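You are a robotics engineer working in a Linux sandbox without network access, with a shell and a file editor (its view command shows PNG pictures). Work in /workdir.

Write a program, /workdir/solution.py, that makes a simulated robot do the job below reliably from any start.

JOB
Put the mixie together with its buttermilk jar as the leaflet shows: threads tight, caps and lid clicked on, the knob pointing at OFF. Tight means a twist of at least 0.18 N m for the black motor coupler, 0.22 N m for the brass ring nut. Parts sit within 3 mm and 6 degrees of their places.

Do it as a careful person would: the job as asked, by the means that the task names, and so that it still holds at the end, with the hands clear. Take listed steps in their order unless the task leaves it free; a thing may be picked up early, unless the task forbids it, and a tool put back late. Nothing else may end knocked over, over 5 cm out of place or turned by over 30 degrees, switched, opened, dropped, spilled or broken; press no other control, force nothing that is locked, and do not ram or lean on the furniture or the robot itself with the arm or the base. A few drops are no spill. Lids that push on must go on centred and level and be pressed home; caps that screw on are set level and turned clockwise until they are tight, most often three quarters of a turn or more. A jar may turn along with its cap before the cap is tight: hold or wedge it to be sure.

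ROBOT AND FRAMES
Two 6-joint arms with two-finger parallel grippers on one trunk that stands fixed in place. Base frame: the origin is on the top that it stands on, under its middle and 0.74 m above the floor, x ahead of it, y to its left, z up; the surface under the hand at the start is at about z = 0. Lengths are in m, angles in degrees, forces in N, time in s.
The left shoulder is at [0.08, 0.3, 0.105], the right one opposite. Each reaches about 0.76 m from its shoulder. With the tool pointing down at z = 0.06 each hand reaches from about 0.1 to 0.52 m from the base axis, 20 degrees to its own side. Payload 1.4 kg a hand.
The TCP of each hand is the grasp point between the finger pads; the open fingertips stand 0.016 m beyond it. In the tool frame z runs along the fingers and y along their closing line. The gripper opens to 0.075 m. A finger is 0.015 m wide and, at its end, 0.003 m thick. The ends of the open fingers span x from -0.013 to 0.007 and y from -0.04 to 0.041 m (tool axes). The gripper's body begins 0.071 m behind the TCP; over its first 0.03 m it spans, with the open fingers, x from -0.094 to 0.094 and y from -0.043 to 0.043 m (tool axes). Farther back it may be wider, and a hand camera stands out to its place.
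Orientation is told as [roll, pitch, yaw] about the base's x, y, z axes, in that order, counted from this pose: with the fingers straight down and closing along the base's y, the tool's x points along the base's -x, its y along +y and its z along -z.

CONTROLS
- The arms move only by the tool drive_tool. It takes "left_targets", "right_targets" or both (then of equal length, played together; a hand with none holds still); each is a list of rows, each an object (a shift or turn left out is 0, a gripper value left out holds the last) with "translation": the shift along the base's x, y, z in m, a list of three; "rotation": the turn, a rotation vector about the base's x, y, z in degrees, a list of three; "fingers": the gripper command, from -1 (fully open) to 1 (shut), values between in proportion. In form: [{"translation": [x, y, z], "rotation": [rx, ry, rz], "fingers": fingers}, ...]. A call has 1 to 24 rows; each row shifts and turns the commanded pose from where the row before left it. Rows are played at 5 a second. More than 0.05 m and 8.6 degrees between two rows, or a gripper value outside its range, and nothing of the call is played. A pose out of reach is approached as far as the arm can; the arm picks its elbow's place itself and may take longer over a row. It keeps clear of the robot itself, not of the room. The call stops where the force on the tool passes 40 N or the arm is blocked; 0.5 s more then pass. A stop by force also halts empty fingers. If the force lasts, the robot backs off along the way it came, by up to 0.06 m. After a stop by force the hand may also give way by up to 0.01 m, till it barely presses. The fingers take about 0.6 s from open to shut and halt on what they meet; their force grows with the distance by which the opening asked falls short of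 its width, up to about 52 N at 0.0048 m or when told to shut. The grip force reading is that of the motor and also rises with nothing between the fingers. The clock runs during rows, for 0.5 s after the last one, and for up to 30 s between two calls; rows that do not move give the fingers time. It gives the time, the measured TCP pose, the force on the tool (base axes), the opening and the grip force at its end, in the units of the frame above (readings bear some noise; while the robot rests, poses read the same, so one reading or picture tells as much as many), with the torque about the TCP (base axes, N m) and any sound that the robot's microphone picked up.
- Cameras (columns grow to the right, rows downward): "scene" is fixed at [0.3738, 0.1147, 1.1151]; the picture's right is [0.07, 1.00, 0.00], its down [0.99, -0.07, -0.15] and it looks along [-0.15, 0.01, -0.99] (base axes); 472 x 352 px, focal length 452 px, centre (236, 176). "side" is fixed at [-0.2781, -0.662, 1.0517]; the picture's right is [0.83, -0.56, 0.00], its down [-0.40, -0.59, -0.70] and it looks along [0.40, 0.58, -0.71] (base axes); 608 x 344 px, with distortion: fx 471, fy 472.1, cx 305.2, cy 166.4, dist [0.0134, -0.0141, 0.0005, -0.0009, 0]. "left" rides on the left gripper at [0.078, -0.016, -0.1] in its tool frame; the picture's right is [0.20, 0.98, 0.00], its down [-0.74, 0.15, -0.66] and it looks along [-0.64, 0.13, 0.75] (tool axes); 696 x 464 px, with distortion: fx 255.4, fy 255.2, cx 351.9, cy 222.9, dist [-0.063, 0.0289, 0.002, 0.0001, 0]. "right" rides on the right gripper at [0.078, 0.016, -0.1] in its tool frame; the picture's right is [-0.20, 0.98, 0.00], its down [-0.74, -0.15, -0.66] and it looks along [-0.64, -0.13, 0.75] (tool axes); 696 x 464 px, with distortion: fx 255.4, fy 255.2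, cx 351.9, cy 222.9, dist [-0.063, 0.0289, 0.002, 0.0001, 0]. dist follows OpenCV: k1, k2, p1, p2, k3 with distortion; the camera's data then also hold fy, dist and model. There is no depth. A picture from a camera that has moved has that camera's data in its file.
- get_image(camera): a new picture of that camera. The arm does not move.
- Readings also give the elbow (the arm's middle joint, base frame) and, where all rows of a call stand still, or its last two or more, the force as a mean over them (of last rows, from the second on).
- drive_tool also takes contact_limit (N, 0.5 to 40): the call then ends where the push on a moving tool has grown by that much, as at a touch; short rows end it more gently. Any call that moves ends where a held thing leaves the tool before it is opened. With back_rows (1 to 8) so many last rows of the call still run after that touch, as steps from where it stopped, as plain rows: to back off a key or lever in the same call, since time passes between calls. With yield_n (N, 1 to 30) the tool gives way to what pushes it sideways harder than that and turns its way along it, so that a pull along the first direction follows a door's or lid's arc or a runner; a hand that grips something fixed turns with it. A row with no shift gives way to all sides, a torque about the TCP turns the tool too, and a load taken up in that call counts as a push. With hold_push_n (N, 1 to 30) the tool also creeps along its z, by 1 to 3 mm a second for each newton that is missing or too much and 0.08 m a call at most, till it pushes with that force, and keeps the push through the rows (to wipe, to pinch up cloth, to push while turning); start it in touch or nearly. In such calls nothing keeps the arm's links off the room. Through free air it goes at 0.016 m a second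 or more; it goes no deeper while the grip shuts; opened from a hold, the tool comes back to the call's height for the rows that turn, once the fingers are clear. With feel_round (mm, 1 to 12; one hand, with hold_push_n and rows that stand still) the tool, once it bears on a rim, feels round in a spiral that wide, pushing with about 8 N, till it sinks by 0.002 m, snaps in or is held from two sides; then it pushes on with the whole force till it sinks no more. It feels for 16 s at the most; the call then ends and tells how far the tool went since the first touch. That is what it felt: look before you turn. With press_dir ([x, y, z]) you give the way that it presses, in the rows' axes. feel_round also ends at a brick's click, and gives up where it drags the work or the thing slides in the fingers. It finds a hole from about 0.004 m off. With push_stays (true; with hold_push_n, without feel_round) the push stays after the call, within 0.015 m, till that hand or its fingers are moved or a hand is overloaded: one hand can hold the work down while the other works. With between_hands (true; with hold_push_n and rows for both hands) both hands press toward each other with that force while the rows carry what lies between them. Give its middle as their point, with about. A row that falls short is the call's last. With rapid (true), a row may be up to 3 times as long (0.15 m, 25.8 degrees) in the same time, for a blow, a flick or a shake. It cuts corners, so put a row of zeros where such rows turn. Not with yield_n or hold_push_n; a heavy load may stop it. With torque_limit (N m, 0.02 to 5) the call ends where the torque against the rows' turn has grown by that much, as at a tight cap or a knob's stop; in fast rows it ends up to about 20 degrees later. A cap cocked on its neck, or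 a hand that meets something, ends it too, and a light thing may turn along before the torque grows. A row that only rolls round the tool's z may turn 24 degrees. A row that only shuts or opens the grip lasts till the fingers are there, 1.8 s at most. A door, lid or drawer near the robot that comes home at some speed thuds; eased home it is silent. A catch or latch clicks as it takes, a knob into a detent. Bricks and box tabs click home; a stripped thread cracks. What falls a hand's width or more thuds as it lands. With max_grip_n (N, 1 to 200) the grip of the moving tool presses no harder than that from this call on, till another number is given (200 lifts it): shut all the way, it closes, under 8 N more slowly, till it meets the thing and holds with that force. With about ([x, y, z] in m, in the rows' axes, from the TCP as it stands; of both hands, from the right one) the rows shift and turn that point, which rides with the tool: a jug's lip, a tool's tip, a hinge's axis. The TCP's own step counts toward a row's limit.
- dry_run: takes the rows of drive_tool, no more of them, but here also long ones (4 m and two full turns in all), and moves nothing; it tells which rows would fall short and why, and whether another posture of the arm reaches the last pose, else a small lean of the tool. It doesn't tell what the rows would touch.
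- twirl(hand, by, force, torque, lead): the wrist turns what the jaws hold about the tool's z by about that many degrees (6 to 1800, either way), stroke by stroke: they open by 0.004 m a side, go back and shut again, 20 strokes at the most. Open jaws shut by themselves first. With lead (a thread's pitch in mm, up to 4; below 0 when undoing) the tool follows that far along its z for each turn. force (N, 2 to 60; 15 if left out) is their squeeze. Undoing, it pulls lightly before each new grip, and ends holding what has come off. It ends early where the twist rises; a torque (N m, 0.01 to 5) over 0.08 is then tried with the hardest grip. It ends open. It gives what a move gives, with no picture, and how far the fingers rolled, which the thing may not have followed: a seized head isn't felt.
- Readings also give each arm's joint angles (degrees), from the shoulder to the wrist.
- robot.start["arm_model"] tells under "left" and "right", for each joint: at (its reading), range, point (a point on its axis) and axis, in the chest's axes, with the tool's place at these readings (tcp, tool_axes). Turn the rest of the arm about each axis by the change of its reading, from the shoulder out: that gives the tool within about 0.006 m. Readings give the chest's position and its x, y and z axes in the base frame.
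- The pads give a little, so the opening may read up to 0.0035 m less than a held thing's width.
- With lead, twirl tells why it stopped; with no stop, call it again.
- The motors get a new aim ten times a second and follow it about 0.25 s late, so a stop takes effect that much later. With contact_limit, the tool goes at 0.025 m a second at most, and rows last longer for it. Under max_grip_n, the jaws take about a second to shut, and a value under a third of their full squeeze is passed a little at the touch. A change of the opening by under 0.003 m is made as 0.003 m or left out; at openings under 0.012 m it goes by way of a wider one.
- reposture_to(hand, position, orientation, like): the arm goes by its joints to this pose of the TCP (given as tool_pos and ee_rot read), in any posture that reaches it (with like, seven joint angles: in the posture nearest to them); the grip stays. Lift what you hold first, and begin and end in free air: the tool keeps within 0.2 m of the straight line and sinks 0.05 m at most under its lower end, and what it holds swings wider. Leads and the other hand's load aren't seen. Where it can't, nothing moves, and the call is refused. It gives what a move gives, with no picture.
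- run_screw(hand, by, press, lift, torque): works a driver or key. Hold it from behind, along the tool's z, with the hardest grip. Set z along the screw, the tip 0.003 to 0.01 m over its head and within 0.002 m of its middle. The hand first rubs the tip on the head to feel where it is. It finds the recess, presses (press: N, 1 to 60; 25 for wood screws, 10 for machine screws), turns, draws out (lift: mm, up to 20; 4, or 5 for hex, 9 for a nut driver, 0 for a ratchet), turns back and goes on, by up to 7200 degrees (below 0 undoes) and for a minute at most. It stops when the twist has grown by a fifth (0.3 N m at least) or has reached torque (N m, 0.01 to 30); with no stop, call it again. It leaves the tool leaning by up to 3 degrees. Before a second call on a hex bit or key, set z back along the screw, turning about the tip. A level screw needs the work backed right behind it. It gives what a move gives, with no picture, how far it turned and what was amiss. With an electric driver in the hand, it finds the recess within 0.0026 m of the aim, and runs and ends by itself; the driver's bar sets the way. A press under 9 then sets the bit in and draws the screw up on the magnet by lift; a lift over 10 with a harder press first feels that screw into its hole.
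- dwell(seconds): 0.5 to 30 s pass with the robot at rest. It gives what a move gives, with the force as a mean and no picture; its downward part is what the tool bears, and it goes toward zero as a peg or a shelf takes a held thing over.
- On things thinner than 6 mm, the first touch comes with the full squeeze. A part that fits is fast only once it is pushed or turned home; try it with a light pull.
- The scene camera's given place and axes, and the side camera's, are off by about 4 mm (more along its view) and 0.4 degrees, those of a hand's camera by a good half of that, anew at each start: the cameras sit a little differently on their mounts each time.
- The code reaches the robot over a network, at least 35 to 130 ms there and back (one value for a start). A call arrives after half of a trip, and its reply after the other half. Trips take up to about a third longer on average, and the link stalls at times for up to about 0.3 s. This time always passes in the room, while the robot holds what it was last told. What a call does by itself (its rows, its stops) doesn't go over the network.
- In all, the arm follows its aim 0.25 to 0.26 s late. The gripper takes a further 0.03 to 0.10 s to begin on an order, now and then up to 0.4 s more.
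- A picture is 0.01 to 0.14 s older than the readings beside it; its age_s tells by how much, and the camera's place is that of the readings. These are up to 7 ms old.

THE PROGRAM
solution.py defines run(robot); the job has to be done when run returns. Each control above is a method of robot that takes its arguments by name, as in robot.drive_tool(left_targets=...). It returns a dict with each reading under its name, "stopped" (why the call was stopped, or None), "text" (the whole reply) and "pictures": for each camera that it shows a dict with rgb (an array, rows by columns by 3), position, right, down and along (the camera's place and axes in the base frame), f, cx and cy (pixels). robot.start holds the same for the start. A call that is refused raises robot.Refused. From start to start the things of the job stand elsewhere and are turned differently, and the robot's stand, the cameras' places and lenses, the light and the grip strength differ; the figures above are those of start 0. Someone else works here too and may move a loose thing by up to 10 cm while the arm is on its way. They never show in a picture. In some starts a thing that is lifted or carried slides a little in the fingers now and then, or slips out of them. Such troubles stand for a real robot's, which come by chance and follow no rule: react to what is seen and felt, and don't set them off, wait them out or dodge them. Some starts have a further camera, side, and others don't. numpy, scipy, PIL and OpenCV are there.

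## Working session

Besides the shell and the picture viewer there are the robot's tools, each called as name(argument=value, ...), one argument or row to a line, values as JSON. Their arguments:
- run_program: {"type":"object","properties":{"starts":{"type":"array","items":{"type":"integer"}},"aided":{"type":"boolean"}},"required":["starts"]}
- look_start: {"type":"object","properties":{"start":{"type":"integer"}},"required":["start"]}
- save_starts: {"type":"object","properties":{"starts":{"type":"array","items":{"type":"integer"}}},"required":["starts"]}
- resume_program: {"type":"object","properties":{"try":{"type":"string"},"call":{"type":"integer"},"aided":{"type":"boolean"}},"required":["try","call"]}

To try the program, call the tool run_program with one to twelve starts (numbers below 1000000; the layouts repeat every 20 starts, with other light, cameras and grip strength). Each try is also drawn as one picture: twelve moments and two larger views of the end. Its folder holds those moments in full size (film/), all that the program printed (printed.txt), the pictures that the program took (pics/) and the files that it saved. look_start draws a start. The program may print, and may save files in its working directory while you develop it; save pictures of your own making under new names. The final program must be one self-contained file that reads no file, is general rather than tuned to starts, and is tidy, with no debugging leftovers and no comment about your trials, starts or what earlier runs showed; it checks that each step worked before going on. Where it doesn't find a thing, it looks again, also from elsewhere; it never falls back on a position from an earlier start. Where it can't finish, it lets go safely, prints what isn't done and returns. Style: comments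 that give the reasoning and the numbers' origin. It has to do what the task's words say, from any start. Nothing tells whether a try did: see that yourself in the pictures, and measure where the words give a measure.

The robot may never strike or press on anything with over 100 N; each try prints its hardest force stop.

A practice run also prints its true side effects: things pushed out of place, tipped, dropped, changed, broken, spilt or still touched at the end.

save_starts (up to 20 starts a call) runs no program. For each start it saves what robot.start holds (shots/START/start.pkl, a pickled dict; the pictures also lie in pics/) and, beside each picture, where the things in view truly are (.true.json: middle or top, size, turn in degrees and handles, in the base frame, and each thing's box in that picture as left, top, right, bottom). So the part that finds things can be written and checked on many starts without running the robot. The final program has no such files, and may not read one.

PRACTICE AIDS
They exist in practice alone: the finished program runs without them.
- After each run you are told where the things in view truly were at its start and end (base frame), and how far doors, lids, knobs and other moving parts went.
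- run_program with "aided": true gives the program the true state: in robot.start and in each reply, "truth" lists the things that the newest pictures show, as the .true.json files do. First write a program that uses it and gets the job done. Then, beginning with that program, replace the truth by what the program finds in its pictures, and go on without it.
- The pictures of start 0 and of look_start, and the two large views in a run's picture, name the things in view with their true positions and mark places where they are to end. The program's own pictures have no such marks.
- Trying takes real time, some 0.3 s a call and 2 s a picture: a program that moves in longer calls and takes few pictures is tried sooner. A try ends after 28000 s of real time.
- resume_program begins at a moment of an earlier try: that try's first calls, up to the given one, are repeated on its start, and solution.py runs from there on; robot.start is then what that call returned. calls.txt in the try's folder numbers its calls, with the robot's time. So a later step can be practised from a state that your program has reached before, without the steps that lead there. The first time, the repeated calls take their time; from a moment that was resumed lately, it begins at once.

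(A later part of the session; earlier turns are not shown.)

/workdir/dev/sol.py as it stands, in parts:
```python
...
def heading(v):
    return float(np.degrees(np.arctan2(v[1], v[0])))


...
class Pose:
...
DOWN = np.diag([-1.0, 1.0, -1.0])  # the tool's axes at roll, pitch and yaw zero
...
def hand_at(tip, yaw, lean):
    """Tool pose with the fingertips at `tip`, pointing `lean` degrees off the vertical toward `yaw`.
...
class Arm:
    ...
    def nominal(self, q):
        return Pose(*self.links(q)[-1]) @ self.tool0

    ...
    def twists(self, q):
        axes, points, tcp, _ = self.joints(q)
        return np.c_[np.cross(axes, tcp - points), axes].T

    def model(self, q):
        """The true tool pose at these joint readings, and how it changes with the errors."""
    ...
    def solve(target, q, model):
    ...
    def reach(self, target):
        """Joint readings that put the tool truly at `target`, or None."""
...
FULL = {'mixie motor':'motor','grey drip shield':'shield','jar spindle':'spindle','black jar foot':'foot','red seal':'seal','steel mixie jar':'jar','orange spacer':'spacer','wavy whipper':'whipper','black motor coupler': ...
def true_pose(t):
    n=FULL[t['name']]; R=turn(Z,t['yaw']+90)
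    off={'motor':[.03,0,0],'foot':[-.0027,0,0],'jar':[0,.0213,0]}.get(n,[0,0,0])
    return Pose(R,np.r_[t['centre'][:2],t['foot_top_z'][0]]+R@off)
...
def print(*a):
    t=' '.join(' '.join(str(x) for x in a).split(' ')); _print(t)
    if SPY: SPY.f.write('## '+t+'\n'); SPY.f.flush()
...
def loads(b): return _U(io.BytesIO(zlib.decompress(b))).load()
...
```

```bash
cd /workdir; cat src/p3_belief.py src/p4_arm.py
```

```text
# ---------------------------------------------------------------- what is where
# One Kalman filter holds the arms' errors, the camera mounts and the poses of all parts. Every
# picture corrects it by the edges of the known shapes, so the arms are calibrated as they work.

def spread(shift_mm, turn_degrees):
    """Six standard deviations; each argument is one number or three."""
    return np.r_[np.broadcast_to(shift_mm, 3) * MM, np.radians(np.broadcast_to(turn_degrees, 3))]


def lever(axes, origin, point):
    """How `point` moves and turns when a frame at `origin` is nudged along and about `axes`."""
    return np.block([[axes, -skew(point - origin) @ axes], [np.zeros((3, 3)), axes]])


class Body:
    """A frame with shapes that rides on its parent, or on the table if it has none."""

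    def __init__(self, belief, name, shapes, parent, local, sd):
        self.belief, self.name, self.parent, self.local = belief, name, parent, local
        self.shapes = [s if isinstance(s, tuple) else (s, Pose()) for s in shapes]
        self.index = belief.add(self, sd)

    def base(self):
        return self.parent.pose() if self.parent else Pose()

    def pose(self):
        return self.base() @ self.local

    def jacobian(self, point):
        J = self.parent.jacobian(point) if self.parent else np.zeros((6, len(self.belief.P)))
        J[:, self.index] = lever(self.base().R, self.pose().p, point)
        return J

    def correct(self, d):
        self.local = self.local.nudged(d)

    def attach(self, parent):
        """Change the parent; the pose and all that is known about it stay."""
        pose = self.pose()
        before = self.jacobian(pose.p)
        self.parent = parent
        self.local = self.base().inv() @ pose
        after = self.jacobian(pose.p)
        own = after[:, self.index].copy()
        after[:, self.index] = 0
        F = np.eye(len(self.belief.P))
        F[self.index] = np.linalg.solve(own, before - after)
        self.belief.P = F @ self.belief.P @ F.T

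    def loosen(self, sd):
        """The body may have moved by this much (parent's axes)."""
        self.belief.P[self.index, self.index] += np.diag(sd ** 2)

    def reset(self, parent, local, sd):
        self.parent, self.local = parent, local
        self.belief.P[self.index] = 0
        self.belief.P[:, self.index] = 0
        self.loosen(sd)

    def expect(self, local, sd):
        """Take in that the body rests at this local pose, to within sd."""
        H = np.eye(len(self.belief.P))[self.index]
        self.belief.update(H, local.minus(self.local), np.diag(sd ** 2))

    def hides(self, eye, points, grow):
        hidden = np.zeros(len(points), bool)
        pose = self.pose()
        for shape, offset in self.shapes:
            if not isinstance(shape, Lines):
                back = (pose @ offset).inv()
                hidden |= shape.hides(back(eye), back(points), grow)
        return hidden


class Outline:
    """The visible edge points of one body in one picture."""

    def __init__(self, body, picture, points, tangents):
        camera = picture.camera.pose()
        self.body, self.picture, self.points = body, picture, points
        q = camera.inv()(points)
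        self.uv = picture.project(q)
        per_metre = np.stack([(picture.project(q + 1e-5 * axis) - self.uv) / 1e-5 for axis in camera.R], -1)
        along = unit(np.einsum('nij,nj->ni', per_metre, tangents))
        self.normal = np.c_[-along[:, 1], along[:, 0]]
        middle = points.mean(0)
        # Pixel motion for a nudge of the body against the camera, and that nudge for each state.
        self.flow = np.concatenate([per_metre, np.cross((points - middle)[:, None], per_metre)], -1)
        self.G = body.jacobian(middle) - picture.camera.jacobian(middle)
        # Blur and small errors of the shapes shift a whole outline, most of all in depth.
        sight = middle - camera.p
        pixel = np.linalg.norm(sight) / picture.focal[0]
        size = np.sqrt(((points - middle) ** 2).sum(1).mean())
        self.floor = np.diag(np.r_[[0.15 * pixel] * 3, [0.3 * pixel / size] * 3] ** 2)
        self.floor[:3, :3] += np.outer(sight, sight) * (0.25 * pixel / size) ** 2

    def measure(self, reach):
        """Distance in pixels from each point to the nearest clear edge, and that edge's weight."""
        s = np.arange(-reach - 1, reach + 1.01, 0.5)
        across = self.uv[:, None] + s[:, None] * self.normal[:, None]
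        along = (self.normal[:, ::-1] * [1, -1])[:, None]
        colour = sum(self.picture.sample(across + k * along) for k in (-1, 0, 1)) / 3
        slope = np.linalg.norm((colour[:, 2:] - colour[:, :-2]) @ OPPONENT, axis=-1)
        contrast = (slope / (colour[:, 1:-1].mean(-1) + 20))[:, 1:-1]
        peak = (slope[:, 1:-1] >= slope[:, 2:]) & (slope[:, 1:-1] > slope[:, :-2])
        strength = peak * contrast ** 2 / (contrast ** 2 + 0.06 ** 2)
        k = (strength * np.exp(-0.5 * (s[2:-2] / (0.6 * reach)) ** 2)).argmax(1)
        i = np.arange(len(k))
        a, b, c = slope[i, k], slope[i, k + 1], slope[i, k + 2]
        weight = strength[i, k]
        return np.where(weight > 0, s[k + 2] + 0.25 * (a - c) / np.minimum(a - 2 * b + c, -1e-6), 0), weight

    def agreement(self):
        distance, weight = self.measure(2)
        return float(np.mean(weight * (np.abs(distance) < 1)))

    def score(self, nudges):
        """Mean edge strength under the outline for each of many nudges."""
        maps = self.picture.edge_maps()
        pick = slice(None, None, 1 + len(self.uv) // 90)
        uv = np.rint(self.uv[pick] + np.einsum('nij,kj->kni', self.flow[pick], nudges)).astype(int)
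        uv = np.clip(uv, 0, self.picture.size - 1)
        way = np.rint(np.arctan2(self.normal[pick, 1], self.normal[pick, 0]) / np.pi * len(maps)).astype(int)
        return maps[way % len(maps), uv[..., 1], uv[..., 0]].mean(1)


class Belief:
    def __init__(self):
        self.P = np.zeros((0, 0))
        self.frames = []
        self.random = np.random.default_rng(0)

    def add(self, frame, sd):
        n = len(self.P)
        self.P = block_diag(self.P, np.diag(np.asarray(sd) ** 2))
        self.frames.append(frame)
        return slice(n, len(self.P))

    def correct(self, d):
        for frame in self.frames:
            frame.correct(d[frame.index])

    def update(self, H, residual, noise):
        K = np.linalg.solve(H @ self.P @ H.T + noise, H @ self.P).T
        self.correct(K @ residual)
        self.shrink(K, H)

    def shrink(self, K, H):
        P = self.P - K @ (H @ self.P)
        self.P = (P + P.T) / 2

    def outlines(self, picture, bodies, solids):
        camera = picture.camera.pose()
        rows = []
        for k, body in enumerate(bodies):
            pose = body.pose()
            for shape, offset in body.shapes:
                frame = pose @ offset
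                eye = frame.inv()(camera.p)
                if not isinstance(shape, Convex):
                    points, tangents, _ = shape.edges(eye, 2.5 * np.linalg.norm(eye) / picture.focal[0])
                    rows.append(np.c_[frame(points), tangents @ frame.R.T, np.full(len(points), k)])
        rows = np.vstack(rows)
        rows = rows[picture.inside(camera.inv()(rows[:, :3]), 5)]
        for solid in solids:
            # Keep 1.5 mm away from the outline of another body, whose own edge would mislead.
            own = rows[:, 6] == (bodies.index(solid) if solid in bodies else -1)
            hidden = solid.hides(camera.p, rows[:, :3], 1.5 * MM)
            hidden[own] = solid.name != 'finger' and solid.hides(camera.p, rows[own, :3], 0.0)
            rows = rows[~hidden]
        groups = [(body, rows[rows[:, 6] == k]) for k, body in enumerate(bodies)]
        return [Outline(body, picture, r[:, :3], r[:, 3:6]) for body, r in groups if len(r) >= 10]

    def search(self, outlines):
        """Sample the present uncertainty for the state that lays the outlines on edges."""
        G = np.vstack([o.G for o in outlines])
        pixels = block_diag(*[np.linalg.qr(o.flow.reshape(-1, 6) / np.sqrt(len(o.uv)), mode='r') for o in outlines])
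        values, vectors = np.linalg.eigh(pixels @ G @ self.P @ G.T @ pixels.T)
        wide = values > 1.0
        if not wide.any():
            return np.zeros(len(self.P))
        modes = self.P @ G.T @ pixels.T @ vectors[:, wide] / np.sqrt(values[wide])
        nudges = (G @ modes).reshape(len(outlines), 6, -1)
        best = np.zeros((1, wide.sum()))
        cov = np.eye(wide.sum())
        for count in (2500, 1000, 600, 400, 400, 400) if values.max() > 9 else (400, 300, 200):
            tries = best[self.random.integers(len(best), size=count)]
            tries = np.vstack([best, tries + self.random.normal(size=tries.shape) @ np.linalg.cholesky(cov).T])
            score = sum(np.sqrt(len(o.uv)) * o.score(tries @ n.T) for o, n in zip(outlines, nudges))
            order = np.argsort(0.04 * (tries ** 2).sum(1) - score)
            best = tries[order[:6]]
            cov = 0.4 * np.atleast_2d(np.cov(tries[order[:25]].T)) + np.diag(0.2 / values[wide])
        return modes @ best[0]

    def fit(self, pictures, bodies, solids):
        """Correct the state by these pictures; tells how well each body's outline agrees (0 to 1)."""
        def outlines(skip=()):
            return [o for p in pictures for o in self.outlines(p, bodies + p.fingers, solids)
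                    if (o.body, o.picture) not in skip]

        seen = outlines()
        if not seen:
            return {}
        moved = self.search(seen)
        self.correct(moved)
        agreement, poor = {}, []
        for reach in (4, 2.5, 2):
            seen = outlines(poor)
            if reach == 2:
                agreement = {(o.body, o.picture): (o.agreement(), len(o.uv)) for o in seen}
                poor = [key for key, (a, _) in agreement.items() if a < 0.3]
                seen = [o for o in seen if (o.body, o.picture) not in poor]
            if not seen:
                self.correct(-moved)
                return {}
            edges = [(np.einsum('ni,nij->nj', o.normal, o.flow),) + o.measure(reach) for o in seen]
            step = np.zeros(len(self.P))
            for _ in range(3):
                H, z, noise = [], [], []
                for o, (A, distance, weight) in zip(seen, edges):
                    w = np.sqrt(weight / (1 + ((distance - A @ (o.G @ step)) / (0.3 * reach)) ** 2))
                    Q, S = np.linalg.qr(A * w[:, None])
                    H.append(S @ o.G)
                    z.append(Q.T @ (w * distance))
                    noise.append(0.8 * np.eye(6) + S @ o.floor @ S.T)
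                H = np.vstack(H)
                K = np.linalg.solve(H @ self.P @ H.T + block_diag(*noise), H @ self.P).T
                step = K @ (np.hstack(z) + H @ moved) - moved
            self.correct(step)
            moved = moved + step
        self.shrink(K, H)
        result = {}
        for (body, _), pair in agreement.items():
            result.setdefault(body.name, []).append(pair)
        return {name: float(np.average([a for a, _ in v], weights=[n for _, n in v])) for name, v in result.items()}


# ---------------------------------------------------------------- the arms

DOWN = np.diag([-1.0, 1.0, -1.0])  # the tool's axes at roll, pitch and yaw zero
FULL_GAP = 75 * MM
# Fitted to calibration pictures: how far each joint gives per N m of weight, and half its play.
SAG = np.radians([0, 0.06, 0.08, 0.22, 0.35, 0.35])
PLAY = np.radians([0.12, 0.04, 0.04, 0, 0.04, 0])


class Failed(Exception):
    """A step did not work."""


def hand_at(tip, yaw, lean):
    """Tool pose with the fingertips at `tip`, pointing `lean` degrees off the vertical toward `yaw`.

    The closing line stays level, so the pads lie flat on an upright part at any lean.
    """
    R = turn(Z, yaw) @ turn(Y, -lean) @ DOWN
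    return Pose(R, tip - R @ TIP)


class Arm:
    """Kinematics and error model of one arm. `pose()` is where the tool truly is."""

    def __init__(self, belief, start, side):
        self.belief, self.side = belief, side
        model = start['arm_model'][side]
        chest = Pose(np.array(start['chest axes']).T, start['chest position'])
        self.used = [i for i, axis in enumerate(model['axis']) if any(axis)]
        self.axes = unit(np.array(model['axis'])[self.used]) @ chest.R.T
        self.points = chest(np.array(model['point'])[self.used])
        self.q0 = np.radians(model['at'])[self.used]
        self.tool0 = chest @ Pose(rot(rotvec(np.array(model['tool_axes']).T)), model['tcp'])
        self.limits = np.radians(np.array(model['range'])[self.used] + [1.5, -1.5])
        self.limits[2, 0] = np.radians(24)  # rows fall short before the elbow is straight
        # Errors: joint zeros, sag, joint scale, a passing rest that fades as the arm moves, and
        # the seat of each joint on the link before it.
        self.passing = np.radians([0.07, 0.05, 0.05, 0.06, 0.08, 0.08])
        sd = np.r_[np.radians([0.5, 0.6, 0.6, 1.8, 1.5, 2.8]), np.radians([0.001, 0.02, 0.02, 0.1, 0.1, 0.1]),
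                   [0.003] * 6, self.passing, spread([5, 2.5, 1.5], 0.25), np.tile(spread(0.8, 0.12), 5)]
        self.errors = np.zeros(len(sd))
        self.index = belief.add(self, sd)
        self.q, self.slack, self.cache = self.q0, np.zeros(6), None
        self.gap, self.held = FULL_GAP, None
        self.command = self.read = self.tool_reading(start)
        self.mount = self.read.inv() @ Picture(start['pictures'][side]).given
        self.camera = Body(belief, 'camera', [], self, self.mount, spread(2.3, 0.15))
        self.hand = Body(belief, 'hand', hand_shapes(self.mount.p[1] / MM), self, Pose(), spread(0, 0))
        self.fingers = [Body(belief, 'finger', finger_shapes(s), self, Pose(), spread(0, 0)) for s in (1, -1)]
        self.take(start)

    def tool_reading(self, reply):
        R = Rotation.from_euler('xyz', reply[self.side + '_ee_rot'], degrees=True).as_matrix()
        return Pose(R @ DOWN, reply[self.side + '_tool_pos'])

    def take(self, reply):
        self.gap = reply[self.side + '_finger_gap']
        self.force = np.array(reply[self.side + '_wrist_force'])
        self.torque = np.array(reply[self.side + '_ft_torque'])
        for finger, s in zip(self.fingers, (1, -1)):
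            finger.local = Pose(None, Y * s * self.gap / 2)
        self.arrive(self.tool_reading(reply), np.radians(reply[self.side + '_joint angles'])[self.used])

    def arrive(self, read, near):
        q = self.solve(read, near, lambda q: (self.nominal(q), self.twists(q)))
        fade = np.exp(-np.abs(q - self.q).sum() / np.radians(25) - 0.03)
        self.slack, self.q, self.read, self.cache = self.slack_at(q), q, read, None
        i = np.arange(18, 24) + self.index.start
        self.errors[18:24] *= fade
        self.belief.P[i] *= fade
        self.belief.P[:, i] *= fade
        self.belief.P[i, i] += (1 - fade ** 2) * self.passing ** 2

    def slack_at(self, q):
        return np.clip(self.slack + 0.5 * (q - self.q), -PLAY, PLAY)

    def links(self, q):
        """Rigid motion (R, t) of each link away from its place in the arm model; q may be a batch."""
        R, t, out = np.broadcast_to(np.eye(3), q.shape[:-1] + (3, 3)), 0.0, []
        for j, (axis, point) in enumerate(zip(self.axes, self.points)):
            K, a = skew(axis), (q[..., j] - self.q0[j])[..., None, None]
            following = R @ (np.eye(3) + np.sin(a) * K + (1 - np.cos(a)) * (K @ K))
            R, t = following, t + (R - following) @ point
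            out.append((R, t))
        return out

    def nominal(self, q):
        return Pose(*self.links(q)[-1]) @ self.tool0

    def joints(self, q):
        links = self.links(q)
        return (np.array([R @ a for (R, _), a in zip(links, self.axes)]),
                np.array([R @ p + t for (R, t), p in zip(links, self.points)]),
                links[-1][0] @ self.tool0.p + links[-1][1], [np.eye(3)] + [R for R, _ in links[:-1]])

    def twists(self, q):
        axes, points, tcp, _ = self.joints(q)
        return np.c_[np.cross(axes, tcp - points), axes].T

    def model(self, q):
        """The true tool pose at these joint readings, and how it changes with the errors."""
        axes, p, tcp, seats = self.joints(q)
        twists = np.c_[np.cross(axes, tcp - p), axes].T
        # Rough masses (kg) beyond each joint; the sag figures were fitted with the same ones.
        mass = np.array([0, 1.5, 1.0, 0.45, 0.4, 0.78])
        middles = np.array([p[0], (p[1] + p[2]) / 2, (p[2] + p[3]) / 2, p[4], p[5], 0.65 * p[5] + 0.35 * tcp])
        torque = np.array([np.cross(mass[j:] @ (middles[j:] - p[j]), -9.81 * Z) @ axes[j] for j in range(6)])
        zero, sag, scale, passing = self.errors[:24].reshape(4, 6)
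        seating = np.hstack([lever(R, point, tcp) for R, point in zip(seats, p)])
        bent = q + zero + (SAG + sag) * torque + scale * (q - self.q0) + passing - self.slack_at(q)
        return (self.nominal(bent).nudged(seating @ self.errors[24:]),
                np.c_[twists, twists * torque, twists * (q - self.q0), twists, seating])

    def state(self):
        self.cache = self.cache or self.model(self.q)
        return self.cache

    def pose(self):
        return self.state()[0]

    def tip(self):
        return self.pose()(TIP)

    def jacobian(self, point):
        J = np.zeros((6, len(self.belief.P)))
        J[:, self.index] = lever(np.eye(3), self.pose().p, point) @ self.state()[1]
        return J

    def correct(self, d):
        self.errors, self.cache = self.errors + d, None

    @staticmethod
    def solve(target, q, model):
        for _ in range(40):
            pose, J = model(q)
            miss = target.minus(pose)
            if np.abs(miss).max() < 2e-5:
                break
            step = np.linalg.solve(J[:, :6].T @ J[:, :6] + 1e-6 * np.eye(6), J[:, :6].T @ miss)
            q = q + step / max(1.0, np.abs(step).max() / 0.4)
        return q

    def reach(self, target):
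        """Joint readings that put the tool truly at `target`, or None."""
        q = np.radians([0, 15, 90, 60, 90, 0])
        q[0] = np.radians(self.bearing(target.p)) * self.axes[0, 2]
        q = self.solve(target, q, lambda q: (self.nominal(q), self.twists(q)))
        if np.abs(target.minus(self.nominal(q))).max() > 1e-3 or self.beyond(q) > 0.1:
            return None
        q = self.solve(target, q, self.model)
        return q if self.beyond(q) <= 0 else None

    def beyond(self, q):
        return np.maximum(self.limits[:, 0] - q, q - self.limits[:, 1]).max(-1)

    def bearing(self, point):
        return heading(point - self.points[0])

    def balls(self, q, gap=None, load=True):
        """Middles (for a batch of q) and radii of balls that cover the arm and what it holds."""
        half, eye_y = (self.gap if gap is None else gap) / 2 / MM, self.mount.p[1] / MM
        hand = [(-44, 0, -110, 36), (-44, 0, -155, 36), (88, eye_y, -110, 20), (45, eye_y / 2, -112, 14)]
        for s in (1, -1):
            hand += [(-78, s * 28, -77, 22), (-10, s * 28, -77, 22)]
            hand += [(x, s * (half + y), z, r) for x, y, z, r in (
                (1, 0, 10, 6), (-5, 0, -2, 10), (-10, 2, -20, 15), (-4, 10, -52, 15), (-38, 8, -38, 15),
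                (-75, 10, -64, 16))]
        hand = np.array(hand) * MM
        if self.held and load:
            radius, height = self.held.shapes[0][0].rz.max(0)
            rim = np.vstack([ring_of(max(radius - 0.01, 0), z, 6) for z in (0.005, height - 0.005)]
                            + [offset.p for _, offset in self.held.shapes[2:]])
            hand = np.vstack([hand, np.c_[self.held.local(rim), np.full(len(rim), 0.011)]])
        links, p = self.links(q), self.points
        groups = [(1, [(p[1] + p[2]) / 2, p[2]], [0.045, 0.055]), (2, np.linspace(p[2], p[3], 5)[1:], [0.042] * 4),
                  (3, [p[4]], [0.042]), (4, [p[5]], [0.038]), (5, self.tool0(hand[:, :3]), hand[:, 3])]
        middles = [np.array(c) @ np.swapaxes(links[j][0], -1, -2) + links[j][1][..., None, :] for j, c, _ in groups]
        return np.concatenate(middles, -2), np.hstack([r for _, _, r in groups])
```

```bash
cd /workdir; cat src/p5_bench.py dev/harness.py dev/build.sh; grep -E "^(22|27|66) " runs/006_start9/calls.log | cut -c200-1200
```

```text
# ---------------------------------------------------------------- moving and looking

ROOM = 25 * MM  # kept free round a travelling arm; it trails and sags by up to 10 mm


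class Bench:
    """The robot and the things round it: safe moves, and looks that keep the belief right."""

    def __init__(self, robot):
        self.robot = robot
        self.belief = Belief()
        self.left, self.right = self.arms = [Arm(self.belief, robot.start, side) for side in ('left', 'right')]
        self.parts = {}

    def add(self, name, pose, sd):
        if name in self.parts:
            self.parts[name].reset(None, pose, sd)
        else:
            self.parts[name] = Body(self.belief, name, SHAPES[name], None, pose, sd)

    def other(self, arm):
        return self.right if arm is self.left else self.left

    # ---- looking

    def snap(self, arm):
        picture = Picture(self.robot.get_image(camera=arm.side)['pictures'][arm.side], arm.camera, arm.fingers)
        arm.arrive(picture.given @ arm.mount.inv(), arm.q)
        return picture

    def solids(self):
        return list(self.parts.values()) + [body for arm in self.arms for body in [arm.hand] + arm.fingers]

    def look(self, arms, names):
        self.pictures = [self.snap(arm) for arm in arms]
        return self.belief.fit(self.pictures, [self.parts[name] for name in names], self.solids())

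    # ---- free room

    def posts(self, ignore=()):
        """Upright cylinders (x, y, radius, top) that cover all that stands on the table."""
        posts = [(0, 0, 0.06, 2.0)]  # the trunk
        for name, part in self.parts.items():
            if name in ignore or part.parent in self.arms:
                continue
            pose = part.pose()
            radius, height = part.shapes[0][0].rz.max(0) / MM
            own = {'motor': [(0, 0, 96, 45), (0, 0, 86, 98), (0, 0, 56, 117), (KNOB_X, 0, 48, 45)],
                   'jar': [(0, 0, 60, 68), (0, -72, 12, 56), (0, -92, 12, 56)],
                   'foot': [(0, 0, 52, 47), (0, 0, 15, 65)], 'spindle': [(0, 0, 16, 15), (0, 0, 5, 76)],
                   'lid': [(0, 0, 62, 13), (0, 0, 17, 27)]}.get(name, [(0, 0, radius, height)])
            for x, y, r, top in np.array(own) * MM:
                p = pose([x, y, top])
                posts.append((p[0], p[1], r, p[2]))
        return np.array(posts)

    def clearance(self, arm, q, posts, others=None, **shape):
        """Free room round the arm for a batch of joint readings."""
        c, r = arm.balls(q, **shape)
        side = np.hypot(c[..., :1] - posts[:, 0], c[..., 1:2] - posts[:, 1]) - posts[:, 2]
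        over = c[..., 2:] - posts[:, 3]
        free = (np.hypot(np.maximum(side, 0), np.maximum(over, 0)) + np.minimum(np.maximum(side, over), 0)).min(-1)
        # The table, and the leaflet that leans on the wall beyond the trays.
        free = np.minimum(free, np.minimum(c[..., 2], 0.87 * (0.555 - c[..., 0]) + 0.49 * np.minimum(c[..., 2], 0.25)))
        oc, orad = self.other(arm).balls(np.array(others or [self.other(arm).q]))
        orad, oc = np.tile(orad, len(oc)), oc.reshape(-1, 3)
        apart = np.sqrt(np.maximum((c * c).sum(-1)[..., None] + (oc * oc).sum(-1) - 2 * c @ oc.T, 0)) - orad
        return (np.minimum(free, apart.min(-1)) - r).min(-1)

    def minimise(self, cost, start, sd, count, rounds):
        """Random search that narrows down round its best tries."""
        best = np.array([start])
        for k in range(rounds):
            tries = best[self.belief.random.integers(len(best), size=count)]
            if k < 2:
                tries = tries + self.belief.random.normal(size=tries.shape) * sd / (1 + k)
            else:
                a, b = (best[self.belief.random.integers(len(best), size=count)] for _ in range(2))
                tries = tries + 0.6 * (a - b) + self.belief.random.normal(size=tries.shape) * sd * 0.7 ** (k + 2)
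            tries = np.concatenate([best, tries])
            best = tries[np.argsort(cost(tries))[:count // 8]]
        return best[0]

    def route(self, arm, goal):
        """Joint readings along a way to `goal` that keeps clear of everything."""
        posts = self.posts()
        ends = np.array([arm.q, goal])
        f = np.linspace(0, 1, 25)[:, None]
        blend = np.hstack([(1 - f) ** 3, 3 * f * (1 - f) ** 2, 3 * f * f * (1 - f), f ** 3])
        at_ends = self.clearance(arm, ends, posts) - 2 * MM
        tips = [arm.nominal(q).p for q in ends]

        def paths(vias):
            q = blend[:, [0, 3]] @ ends + blend[:, 1:3] @ vias
            return np.clip(q, np.minimum(arm.limits[:, 0], arm.q), np.maximum(arm.limits[:, 1], arm.q))

        def lack(q):
            R, t = arm.links(q)[-1]
            tcp = R @ arm.tool0.p + t
            wanted = np.minimum(*(c + 0.3 * np.linalg.norm(tcp - p, axis=-1) for c, p in zip(at_ends, tips)))
            return np.maximum(np.minimum(wanted, ROOM) - self.clearance(arm, q, posts), 0)

        def cost(vias):
            q = paths(vias)
            return np.linalg.norm(np.diff(q, axis=1), axis=-1).sum(1) + 60 * lack(q).sum(1)

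        vias = np.linspace(*ends, 4)[1:3]
        for width in (1, 1.6, 2.5):
            if lack(paths(vias)).max() > (0 if width == 1 else 4 * MM):
                vias = self.minimise(cost, vias, width * np.radians([10, 20, 20, 25, 8, 8]), 48, 7)
        if lack(paths(vias)).max() > 15 * MM:
            raise Failed(f'no clear way for the {arm.side} arm')
        return paths(vias)

    # ---- moving

    def play(self, arm, rows, **options):
        reply = self.robot.drive_tool(**{arm.side + '_targets': rows}, **options)
        for each in self.arms:
            each.take(reply)
        return reply

    def drive(self, arm, readings, gap=None, still=2, step=30 * MM, **options):
        """Command the tool through these poses, given as they would be read.

        Two still rows at the end let the soft joints settle to about 1 mm.
        """
        rows = []
        for pose in readings:
            d = pose.minus(arm.command)
            n = int(max(np.linalg.norm(d[:3]) / step, np.linalg.norm(d[3:]) / np.radians(8.4))) + 1
            rows += [{'translation': (d[:3] / n).tolist(), 'rotation': np.degrees(d[3:] / n).tolist()}] * n
            arm.command = pose
        rows += [{'translation': [0, 0, 0]}] * still
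        if gap is not None:
            rows[0] = dict(rows[0], fingers=float(np.clip(1 - 2 * gap / FULL_GAP, -1, 1)))
        for first in range(0, len(rows), 24):
            reply = self.play(arm, rows[first:first + 24], **options)
            if reply['stopped']:
                arm.command = arm.read
                break
        return reply

    def reading_for(self, arm, target):
        q = arm.solve(target, arm.q, arm.model)
        if arm.beyond(q) > np.radians(1.4):
            raise Failed(f'a pose is out of the {arm.side} arm\'s reach')
        return arm.nominal(q)

    def slide(self, arm, targets, **options):
        """Straight moves through true tool poses."""
        return self.drive(arm, [self.reading_for(arm, target) for target in targets], **options)

    def travel(self, arm, goal, gap=None):
        """Go to joint readings or to a true tool pose, round whatever is in the way."""
        q = arm.reach(goal) if isinstance(goal, Pose) else goal
        if q is None:
            raise Failed(f'a pose is out of the {arm.side} arm\'s reach')
        for _ in range(3):
            poses = [arm.read]
            way = [arm.nominal(k) for k in self.route(arm, q)]
            for pose, following in zip(way[1:], way[2:]):
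                d = following.minus(poses[-1])
                if np.linalg.norm(d[:3]) > 30 * MM or np.linalg.norm(d[3:]) > np.radians(8.4):
                    poses.append(pose)
            self.drive(arm, poses[1:] + way[-1:], gap)
            miss = arm.read.minus(arm.command)
            if np.linalg.norm(miss[:3]) < 6 * MM and np.linalg.norm(miss[3:]) < np.radians(2):
                return
            arm.command = arm.read
        raise Failed(f'the {arm.side} arm does not get to where it is sent')

    def settle(self, arm, target, within=0.5 * MM, tries=6):
        """In free air, work the tool onto a true pose in spite of the joints' stick and slip."""
        self.slide(arm, [target], step=15 * MM)
        for _ in range(tries):
            miss = target.minus(arm.pose())
            if np.hypot(*miss[:2]) < within and abs(miss[2]) < 2 * within and np.abs(miss[3:]).max() < 0.015:
                break
            # Where the command truly stands can't be read; a lasting miss shows that it is off.
            arm.command = arm.command.nudged(-0.6 * miss)
            self.slide(arm, [target])

    def viewpoint(self, arm, target, eye, others=None):
        """Joint readings that put the camera near `eye` with `target` in view beside the fingers."""
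        posts = self.posts()
        camera = arm.tool0 @ arm.mount

        def cost(q):
            R, t = arm.links(q)[-1]
            p = R @ camera.p + t
            seen = unit(np.einsum('ki,kij->kj', target - p, R @ camera.R))
            across, down = np.arctan2(seen[:, :2], seen[:, 2:]).T
            lack = np.maximum(ROOM + 8 * MM - self.clearance(arm, q, posts, others), 0)
            return (((p - eye) ** 2).sum(1) / 0.025 ** 2 + (across / 0.4) ** 4 + ((down + 0.46) / 0.06) ** 2
                    + lack / MM + 300 * np.maximum(arm.beyond(q) + 0.03, 0) + 0.3 * ((q - arm.q) ** 2).sum(1))

        return self.minimise(cost, arm.q, np.radians([30, 30, 30, 40, 30, 60]), 320, 22)


# ======== DEV HARNESS
import pickle, time, zlib, base64, os, traceback, sys, io
np.set_printoptions(suppress=True, linewidth=200, precision=1)
FULL = {'mixie motor':'motor','grey drip shield':'shield','jar spindle':'spindle','black jar foot':'foot','red seal':'seal','steel mixie jar':'jar','orange spacer':'spacer','wavy whipper':'whipper','black motor coupler':'coupler','brass ring nut':'nut','blue spindle cap':'cap','white jar lid':'lid','red lid stopper':'stopper','speed knob':'knob'}
def true_pose(t):
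    n=FULL[t['name']]; R=turn(Z,t['yaw']+90)
    off={'motor':[.03,0,0],'foot':[-.0027,0,0],'jar':[0,.0213,0]}.get(n,[0,0,0])
    return Pose(R,np.r_[t['centre'][:2],t['foot_top_z'][0]]+R@off)
STD=('time','tool_pos','ee_rot','wrist_force','ft_torque','finger_gap','grip_force','joint angles','elbow','chest','joints allow')
class Spy:
    def __init__(s,r): s.r=r; s.start=r.start; s.Refused=r.Refused; s.n=0; s.truth={}; s.note(r.start); s.f=open('calls.log','w'); s.t=0
    def note(s,o):
        for t in o.get('truth') or []:
            if t['name'] in FULL: s.truth[FULL[t['name']]]=t
    def __getattr__(s,name):
        def f(**kw):
            o=getattr(s.r,name)(**kw); s.n+=1; s.note(o)
            if name=='get_image': s.last=o['pictures'][kw['camera']]; s.f.write(f"{s.n} image {kw['camera']}\n"); return o
            h=kw.get('hand') or ('right' if 'right_targets' in kw else 'left'); rows=kw.get(h+'_targets',[]); s.t=o.get('time',s.t)
            tr=sum((np.array(r.get('translation',[0,0,0])) for r in rows),np.zeros(3))*1e3; ro=sum((np.array(r.get('rotation',[0,0,0])) for r in rows),np.zeros(3))
            ex=' | '.join(l for l in o['text'].split('\n') if not any(k in l.split(':')[0] for k in STD))
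            s.line=f"{s.n} t{o.get('time')} {name[:5]} {h[0]} n{len(rows)} {tr} {ro} { {k:v for k,v in kw.items() if 'targets' not in k} or ''} {[round(r['fingers'],2) for r in rows if 'fingers' in r] or ''} -> {np.array(o.get(h+'_tool_pos',0))*1e3} {o.get(h+'_ee_rot')} F{o.get(h+'_wrist_force')} T{o.get(h+'_ft_torque')} g{o.get(h+'_finger_gap',0)*1e3:.1f}/{o.get(h+'_grip_force')} {ex}"
            s.line=' '.join(s.line.split()).replace('[ ','[').replace(' ]',']').replace(', ',' ')
            s.f.write(s.line+'\n'); s.f.flush()
            return o
        return f
_print=print
def print(*a):
    t=' '.join(' '.join(str(x) for x in a).split(' ')); _print(t)
    if SPY: SPY.f.write('## '+t+'\n'); SPY.f.flush()
def dbg(*a):
    if SPY: SPY.f.write('#  '+' '.join(' '.join(str(x) for x in a).split())+'\n'); SPY.f.flush()
    else: _print(*a)
SPY=None
class _P(pickle.Pickler):
    def persistent_id(s,o):
        if isinstance(o,type) and globals().get(o.__name__) is o and o.__module__==__name__: return o.__name__
        if isinstance(o,Spy): return 'SPY'
        if isinstance(o,Picture): return 'NONE'
NONE=None
class _U(pickle.Unpickler):
    def persistent_load(s,k): return globals()[k]
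def dumps(o):
    f=io.BytesIO(); _P(f).dump(o); return zlib.compress(f.getvalue(),1)
def loads(b): return _U(io.BytesIO(zlib.decompress(b))).load()
def tilt(p): return np.degrees(p.R[:2,2])
def show(b,n):
    p=b.parts[n].pose(); s=f'{n} {p.p*1e3} tilt{tilt(p)} yaw {heading(p.R[:,0]):.1f}'
    if 'motor' in b.parts and n!='motor' and p.p[2]>.035: s+=f" rel {(b.parts['motor'].pose().inv()@p).p*1e3}"
    t=SPY.truth.get(n) if SPY else None
    if t: s+=f" TRUE {true_pose(t).p*1e3} top {t['foot_top_z'][1]*1e3:.0f} tilt {t['tilt']} yaw {wrap(t['yaw']+90)}"
    return s
_snap=Bench.snap
def snap(s,arm):
    p=_snap(s,arm); d=dict(SPY.last); d['rgb']=cv2.imencode('.png',d['rgb'])[1].tobytes(); p.raw=(arm.side,d); return p
Bench.snap=snap
_fit=Belief.fit
def fit(s,pictures,bodies,solids,*a,**k):
    if not SPY: return _fit(s,pictures,bodies,solids,*a,**k)
    pre=dumps(BENCH); t=time.process_time(); before=[b.pose() for b in bodies]
    r=_fit(s,pictures,bodies,solids,*a,**k)
    with open('looks.pkl','ab') as f: pickle.dump(dict(n=SPY.n,pre=pre,pics=[p.raw for p in pictures],names=[b.name for b in bodies],truth=dict(SPY.truth)),f)
    dbg('look',SPY.n,f'{time.process_time()-t:.1f}s',' '.join(f'{n[:4]}:{v:.2f}' for n,v in r.items()),'|',show(BENCH,bodies[0].name))
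    return r
Belief.fit=fit
def checkpoint(b,tag):
    open(f'state_{SPY.n}.bin','wb').write(dumps((b,SPY.truth,SPY.n))); dbg('CHECKPOINT',tag,SPY.n,'t',SPY.t,'real',round(time.time()-T0))
def begin(robot,cls):
    global SPY,BENCH,T0
    T0=time.time(); SPY=Spy(robot)
    if STATE:
        BENCH,tr,SPY.n=loads(base64.b64decode(STATE)); SPY.truth={**tr,**SPY.truth}; BENCH.__class__=cls
    else: BENCH=cls(SPY)
    return BENCH
def cheat(b):
    for n,t in SPY.truth.items(): b.add(n,true_pose(t),spread([1,1,.2],[.1,.1,1]))
def run(robot):
    try: main(robot)
    except Exception: print(traceback.format_exc()[-900:])
    print('real',round(time.time()-T0),'cpu',round(time.process_time()))
#!/bin/bash
# usage: build.sh exp.py [state.bin]
cd /workdir; cat src/p*.py dev/harness.py > dev/sol.py
(cat dev/sol.py $1; if [ -n "$2" ]; then echo "STATE='$(base64 -w0 $2)'"; else echo "STATE=None"; fi) > solution.py
python3 -c "import solution"
the tool changed by as much as was asked; the commanded pose now lies on the row's line as far along as the tool got
an force: [-0.19 -0.05 0.23] | stopped in row 11 (left hand): the force on the tool changed by as much as was asked; the commanded pose now lies on the row's line as far along as the tool got
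rce: [0.1 0.52 8.37] | right_mean force: [0.1 0.08 -0.04] | the left tool went since the first touch: [-0.0001 0.0001 0.0]
```

```bash
cd /workdir
cat > dev/k1.py <<'E'
import sys; sys.path.insert(0,'dev')
import sol; from sol import *
b,tr,n=loads(open('runs/006_start9/state_19.bin','rb').read())
L=b.left
def rd(p,e): return Pose(Rotation.from_euler('xyz',e,degrees=True).as_matrix()@DOWN,np.array(p)*1e-3)
def q(P): return L.solve(P,L.q,lambda q:(L.nominal(q),L.twists(q)))
np.set_printoptions(precision=2)
a=q(rd([284.6,122.1,118.1],[-0.4,-11.9,-39.4])); c=q(rd([284.7,122.4,110.8],[-0.4,-11.3,-39.4]))
print(np.degrees(a),np.degrees(a-c), L.twists(a).T@[.35,-.6,5.9,.08,.07,.01], L.twists(a).T@[.35,-.6,5.9,.08,.07,.01]/(a-c))
a=q(rd([284.6,122.,116.4],[-0.2,-14.3,-39.5])); 
for dz in (28,31,34):
  c=q(rd([284.7,122.2,116.4-dz],[-0.3,-11.1,-39.5])); t=L.twists(a).T@[-2,1.4,25.2,.2,.2,-.04]
  print(np.degrees(a-c), t, t/(a-c))
print(np.degrees(L.limits))
E
python3 dev/k1.py; cat shots/9/pics/000_scene.true.json | head -c 1500
```

```text
[ 38.17   1.76 103.5   62.85  89.35  -1.21] [ 0.05 -0.6  -1.03  1.02 -0.    0.05] [ 0.06 -1.46 -1.58 -0.09 -0.03  0.02] [ 71.76 140.67  88.45  -5.11 541.62  21.57]
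[ 0.06 -3.48 -2.7   2.98  0.04  0.07] [ 0.08 -6.47 -5.88  0.46 -0.01 -0.03] [ 80.01 106.62 124.59   8.77 -19.03 -25.26]
[ 0.06 -3.57 -3.29  3.66  0.04  0.07] [ 0.08 -6.47 -5.88  0.46 -0.01 -0.03] [ 80.01 103.72 102.37   7.13 -19.03 -25.26]
[ 0.06 -3.68 -3.87  4.34  0.04  0.07] [ 0.08 -6.47 -5.88  0.46 -0.01 -0.03] [ 80.01 100.76  87.04   6.01 -19.03 -25.26]
[[-146.5  171.5]
 [ -86.5  116.5]
 [  24.   173.5]
 [ -86.5   86.5]
 [   3.5  176.5]
 [-116.5  116.5]]
{"time_s": 0.0, "things": [{"name": "mixie motor", "centre": [0.277, 0.11, 0.059], "size": [0.164, 0.224, 0.117], "yaw": -92.0, "tilt": 0, "foot_top_z": [0.0, 0.117], "box": [214, 133, 281, 226]}, {"name": "grey drip shield", "centre": [0.242, -0.065, 0.008], "size": [0.038, 0.038, 0.008], "yaw": -90.0, "tilt": 0, "foot_top_z": [0.004, 0.012], "box": [309, 188, 325, 203]}, {"name": "jar spindle", "centre": [0.242, -0.225, 0.042], "size": [0.032, 0.032, 0.076], "yaw": -90.0, "tilt": 0, "foot_top_z": [0.004, 0.08], "box": [375, 189, 392, 202]}, {"name": "black jar foot", "centre": [0.227, 0.48, 0.037], "size": [0.1, 0.105, 0.065], "yaw": -85.0, "tilt": 0, "foot_top_z": [0.004, 0.069], "box": [72, 176, 119, 218]}, {"name": "red seal", "centre": [0.223, 0.304, 0.015], "size": [0.052, 0.052, 0.005], "yaw": -85.0, "tilt": 0, "foot_top_z": [0.012, 0.017], "box": [164, 190, 179, 211]}, {"name": "steel mixie jar", "centre": [0.396, 0.462, 0.038], "size": [0.162, 0.12, 0.068], "yaw": -85.0, "tilt": 0, "foot_top_z": [0.004, 0.072], "box": [70, 103, 124, 153]}, {"name": "orange spacer", "centre": [0.313, 0.311, 0.016], "size": [0.02, 0.02, 0.008], "yaw": -85.0, "tilt": 0, "foot_top_z": [0.012, 0.02]}, {"name": "wavy whipper", "centre": [0.332, -0.16, 0.01], "size": [0.054, 0.054, 0.012], "yaw": -90.0, "tilt": 0, "foot_top_z": [0.004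, 0.016], "box": [343, 151, 364, 171]}, {"name": "black motor coupler", "centre": [0.242, -0.145, 0.014], "size": [0.032, 0.032, 0.019], "yaw": -90.0, "tilt":
```

View /workdir/runs/006_start9/film.png

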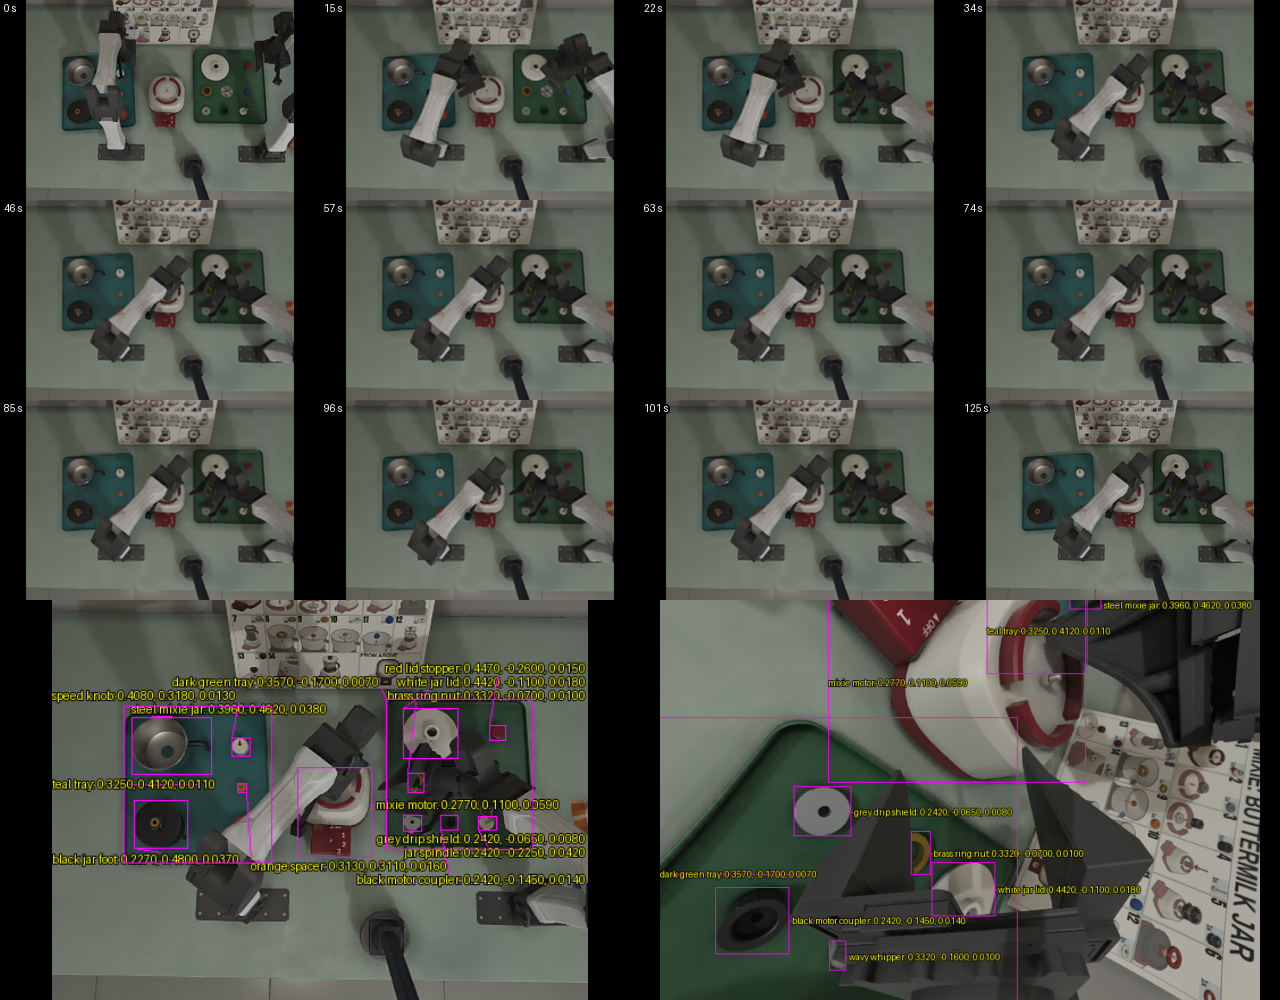

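```bash
cd /workdir; cat > dev/k2.py <<'E'
import sys; sys.path.insert(0,'dev')
import sol; from sol import *
import json
b,tr,n=loads(open('runs/006_start9/state_19.bin','rb').read())
L=b.left; L.errors*=0; L.cache=None
t=time.time()
for z in (.006,.025,.06,.105,.125,.145,.16,.175,.2,.21,.23,.25,.28):
    s=f'{z:.3f}'
    for r in (.2,.25,.28,.31,.34,.37,.4,.45,.5,.55,.6,.65,.7):
        l=next((l for l in range(0,70,1) if L.reach(hand_at(np.array([.06+r,.3,z]),0,l)) is not None),-1); s+=f'{l:4d}'
    print(s)
print(time.time()-t)
for s in range(20):
    T={FULL[t['name']]:true_pose(t) for f in ('scene','left','right') for t in json.load(open(f'shots/{s}/pics/000_{f}.true.json'))['things'] if t['name'] in FULL}
    print(s,' '.join(f"{n[:4]} {np.hypot(p.p[0]-.06,p.p[1]-.3):.2f}" for n,p in T.items() if n in('motor','shield','coupler','nut','lid','whipper','seal','foot','jar','knob')), 'knobyaw %.0f motoryaw %.0f'%(heading(T['knob'].R[:,0]),heading(T['motor'].R[:,0])))
E
python3 dev/k2.py
```

```text
0.006   0   0   0   0   0   0   0   0   9  19  30  41  53
0.025   0   0   0   0   0   0   0   0  10  21  31  42  54
0.060   0   0   0   0   0   0   0   4  13  24  34  44  56
0.105   0   0   0   0   0   0   3   9  18  28  38  48  59
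0.125   0   0   0   0   0   2   6  12  21  30  40  50  61
0.145   0   0   0   1   3   6   9  15  23  33  42  52  63
0.160   1   1   2   4   6   8  11  17  25  35  44  54  64
0.175   6   5   6   7   9  11  14  19  28  37  46  55  66
0.200  13  11  11  12  14  16  18  23  31  40  49  58  69
0.210  16  14  14  14  16  17  20  25  33  41  50  60  -1
0.230  21  18  18  18  19  21  23  28  36  44  53  62  -1
0.250  26  23  22  23  23  25  27  32  39  47  56  65  -1
0.280  33  30  29  29  29  30  32  37  44  52  60  69  -1
35.62548232078552
0 moto 0.37 shie 0.41 foot 0.24 seal 0.16 jar 0.38 whip 0.53 coup 0.48 nut 0.46 lid 0.56 knob 0.35 knobyaw 0 motoryaw 2
1 moto 0.32 shie 0.40 foot 0.28 seal 0.17 jar 0.40 whip 0.53 coup 0.47 nut 0.45 lid 0.55 knob 0.35 knobyaw -5 motoryaw 3
2 moto 0.34 shie 0.40 foot 0.26 seal 0.17 jar 0.39 whip 0.53 coup 0.48 nut 0.46 lid 0.56 knob 0.35 knobyaw 3 motoryaw -9
3 moto 0.34 shie 0.40 foot 0.24 seal 0.15 jar 0.37 whip 0.53 coup 0.48 nut 0.46 lid 0.56 knob 0.34 knobyaw -1 motoryaw 0
4 moto 0.33 shie 0.41 foot 0.23 seal 0.16 jar 0.38 whip 0.53 coup 0.48 nut 0.46 lid 0.56 knob 0.35 knobyaw 8 motoryaw -3
5 moto 0.38 shie 0.49 foot 0.19 seal 0.20 jar 0.35 whip 0.62 coup 0.57 nut 0.54 lid 0.63 knob 0.36 knobyaw -2 motoryaw -5
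6 moto 0.35 shie 0.40 foot 0.23 seal 0.15 jar 0.37 whip 0.53 coup 0.47 nut 0.45 lid 0.55 knob 0.34 knobyaw -1 motoryaw 0
7 moto 0.33 shie 0.40 foot 0.28 seal 0.14 jar 0.39 whip 0.52 coup 0.47 nut 0.45 lid 0.55 knob 0.31 knobyaw -11 motoryaw -10
8 moto 0.39 shie 0.50 foot 0.16 seal 0.21 jar 0.33 whip 0.62 coup 0.58 nut 0.54 lid 0.62 knob 0.36 knobyaw 9 motoryaw 1
9 moto 0.31 shie 0.41 foot 0.24 seal 0.16 jar 0.38 whip 0.53 coup 0.48 nut 0.46 lid 0.56 knob 0.35 knobyaw 5 motoryaw -2
10 moto 0.33 shie 0.41 foot 0.26 seal 0.17 jar 0.40 whip 0.53 coup 0.48 nut 0.46 lid 0.56 knob 0.36 knobyaw 1 motoryaw 6
11 moto 0.32 shie 0.41 foot 0.26 seal 0.19 jar 0.40 whip 0.53 coup 0.48 nut 0.46 lid 0.56 knob 0.37 knobyaw 0 motoryaw -6
12 moto 0.34 shie 0.40 foot 0.23 seal 0.16 jar 0.38 whip 0.53 coup 0.47 nut 0.45 lid 0.56 knob 0.35 knobyaw 4 motoryaw 5
13 moto 0.36 shie 0.41 foot 0.25 seal 0.17 jar 0.39 whip 0.54 coup 0.48 nut 0.47 lid 0.57 knob 0.36 knobyaw 4 motoryaw 3
14 moto 0.35 shie 0.40 foot 0.23 seal 0.17 jar 0.38 whip 0.53 coup 0.47 nut 0.45 lid 0.56 knob 0.36 knobyaw 7 motoryaw 1
15 moto 0.32 shie 0.40 foot 0.26 seal 0.18 jar 0.40 whip 0.52 coup 0.47 nut 0.45 lid 0.55 knob 0.36 knobyaw 1 motoryaw 4
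16 moto 0.34 shie 0.40 foot 0.24 seal 0.16 jar 0.38 whip 0.53 coup 0.48 nut 0.45 lid 0.55 knob 0.35 knobyaw 8 motoryaw 7
17 moto 0.34 shie 0.40 foot 0.25 seal 0.16 jar 0.38 whip 0.53 coup 0.48 nut 0.45 lid 0.56 knob 0.34 knobyaw -3 motoryaw -2
18 moto 0.33 shie 0.41 foot 0.27 seal 0.16 jar 0.40 whip 0.53 coup 0.48 nut 0.46 lid 0.56 knob 0.34 knobyaw -5 motoryaw 2
19 moto 0.36 shie 0.41 foot 0.26 seal 0.15 jar 0.39 whip 0.53 coup 0.48 nut 0.46 lid 0.56 knob 0.34 knobyaw -4 motoryaw 10
```

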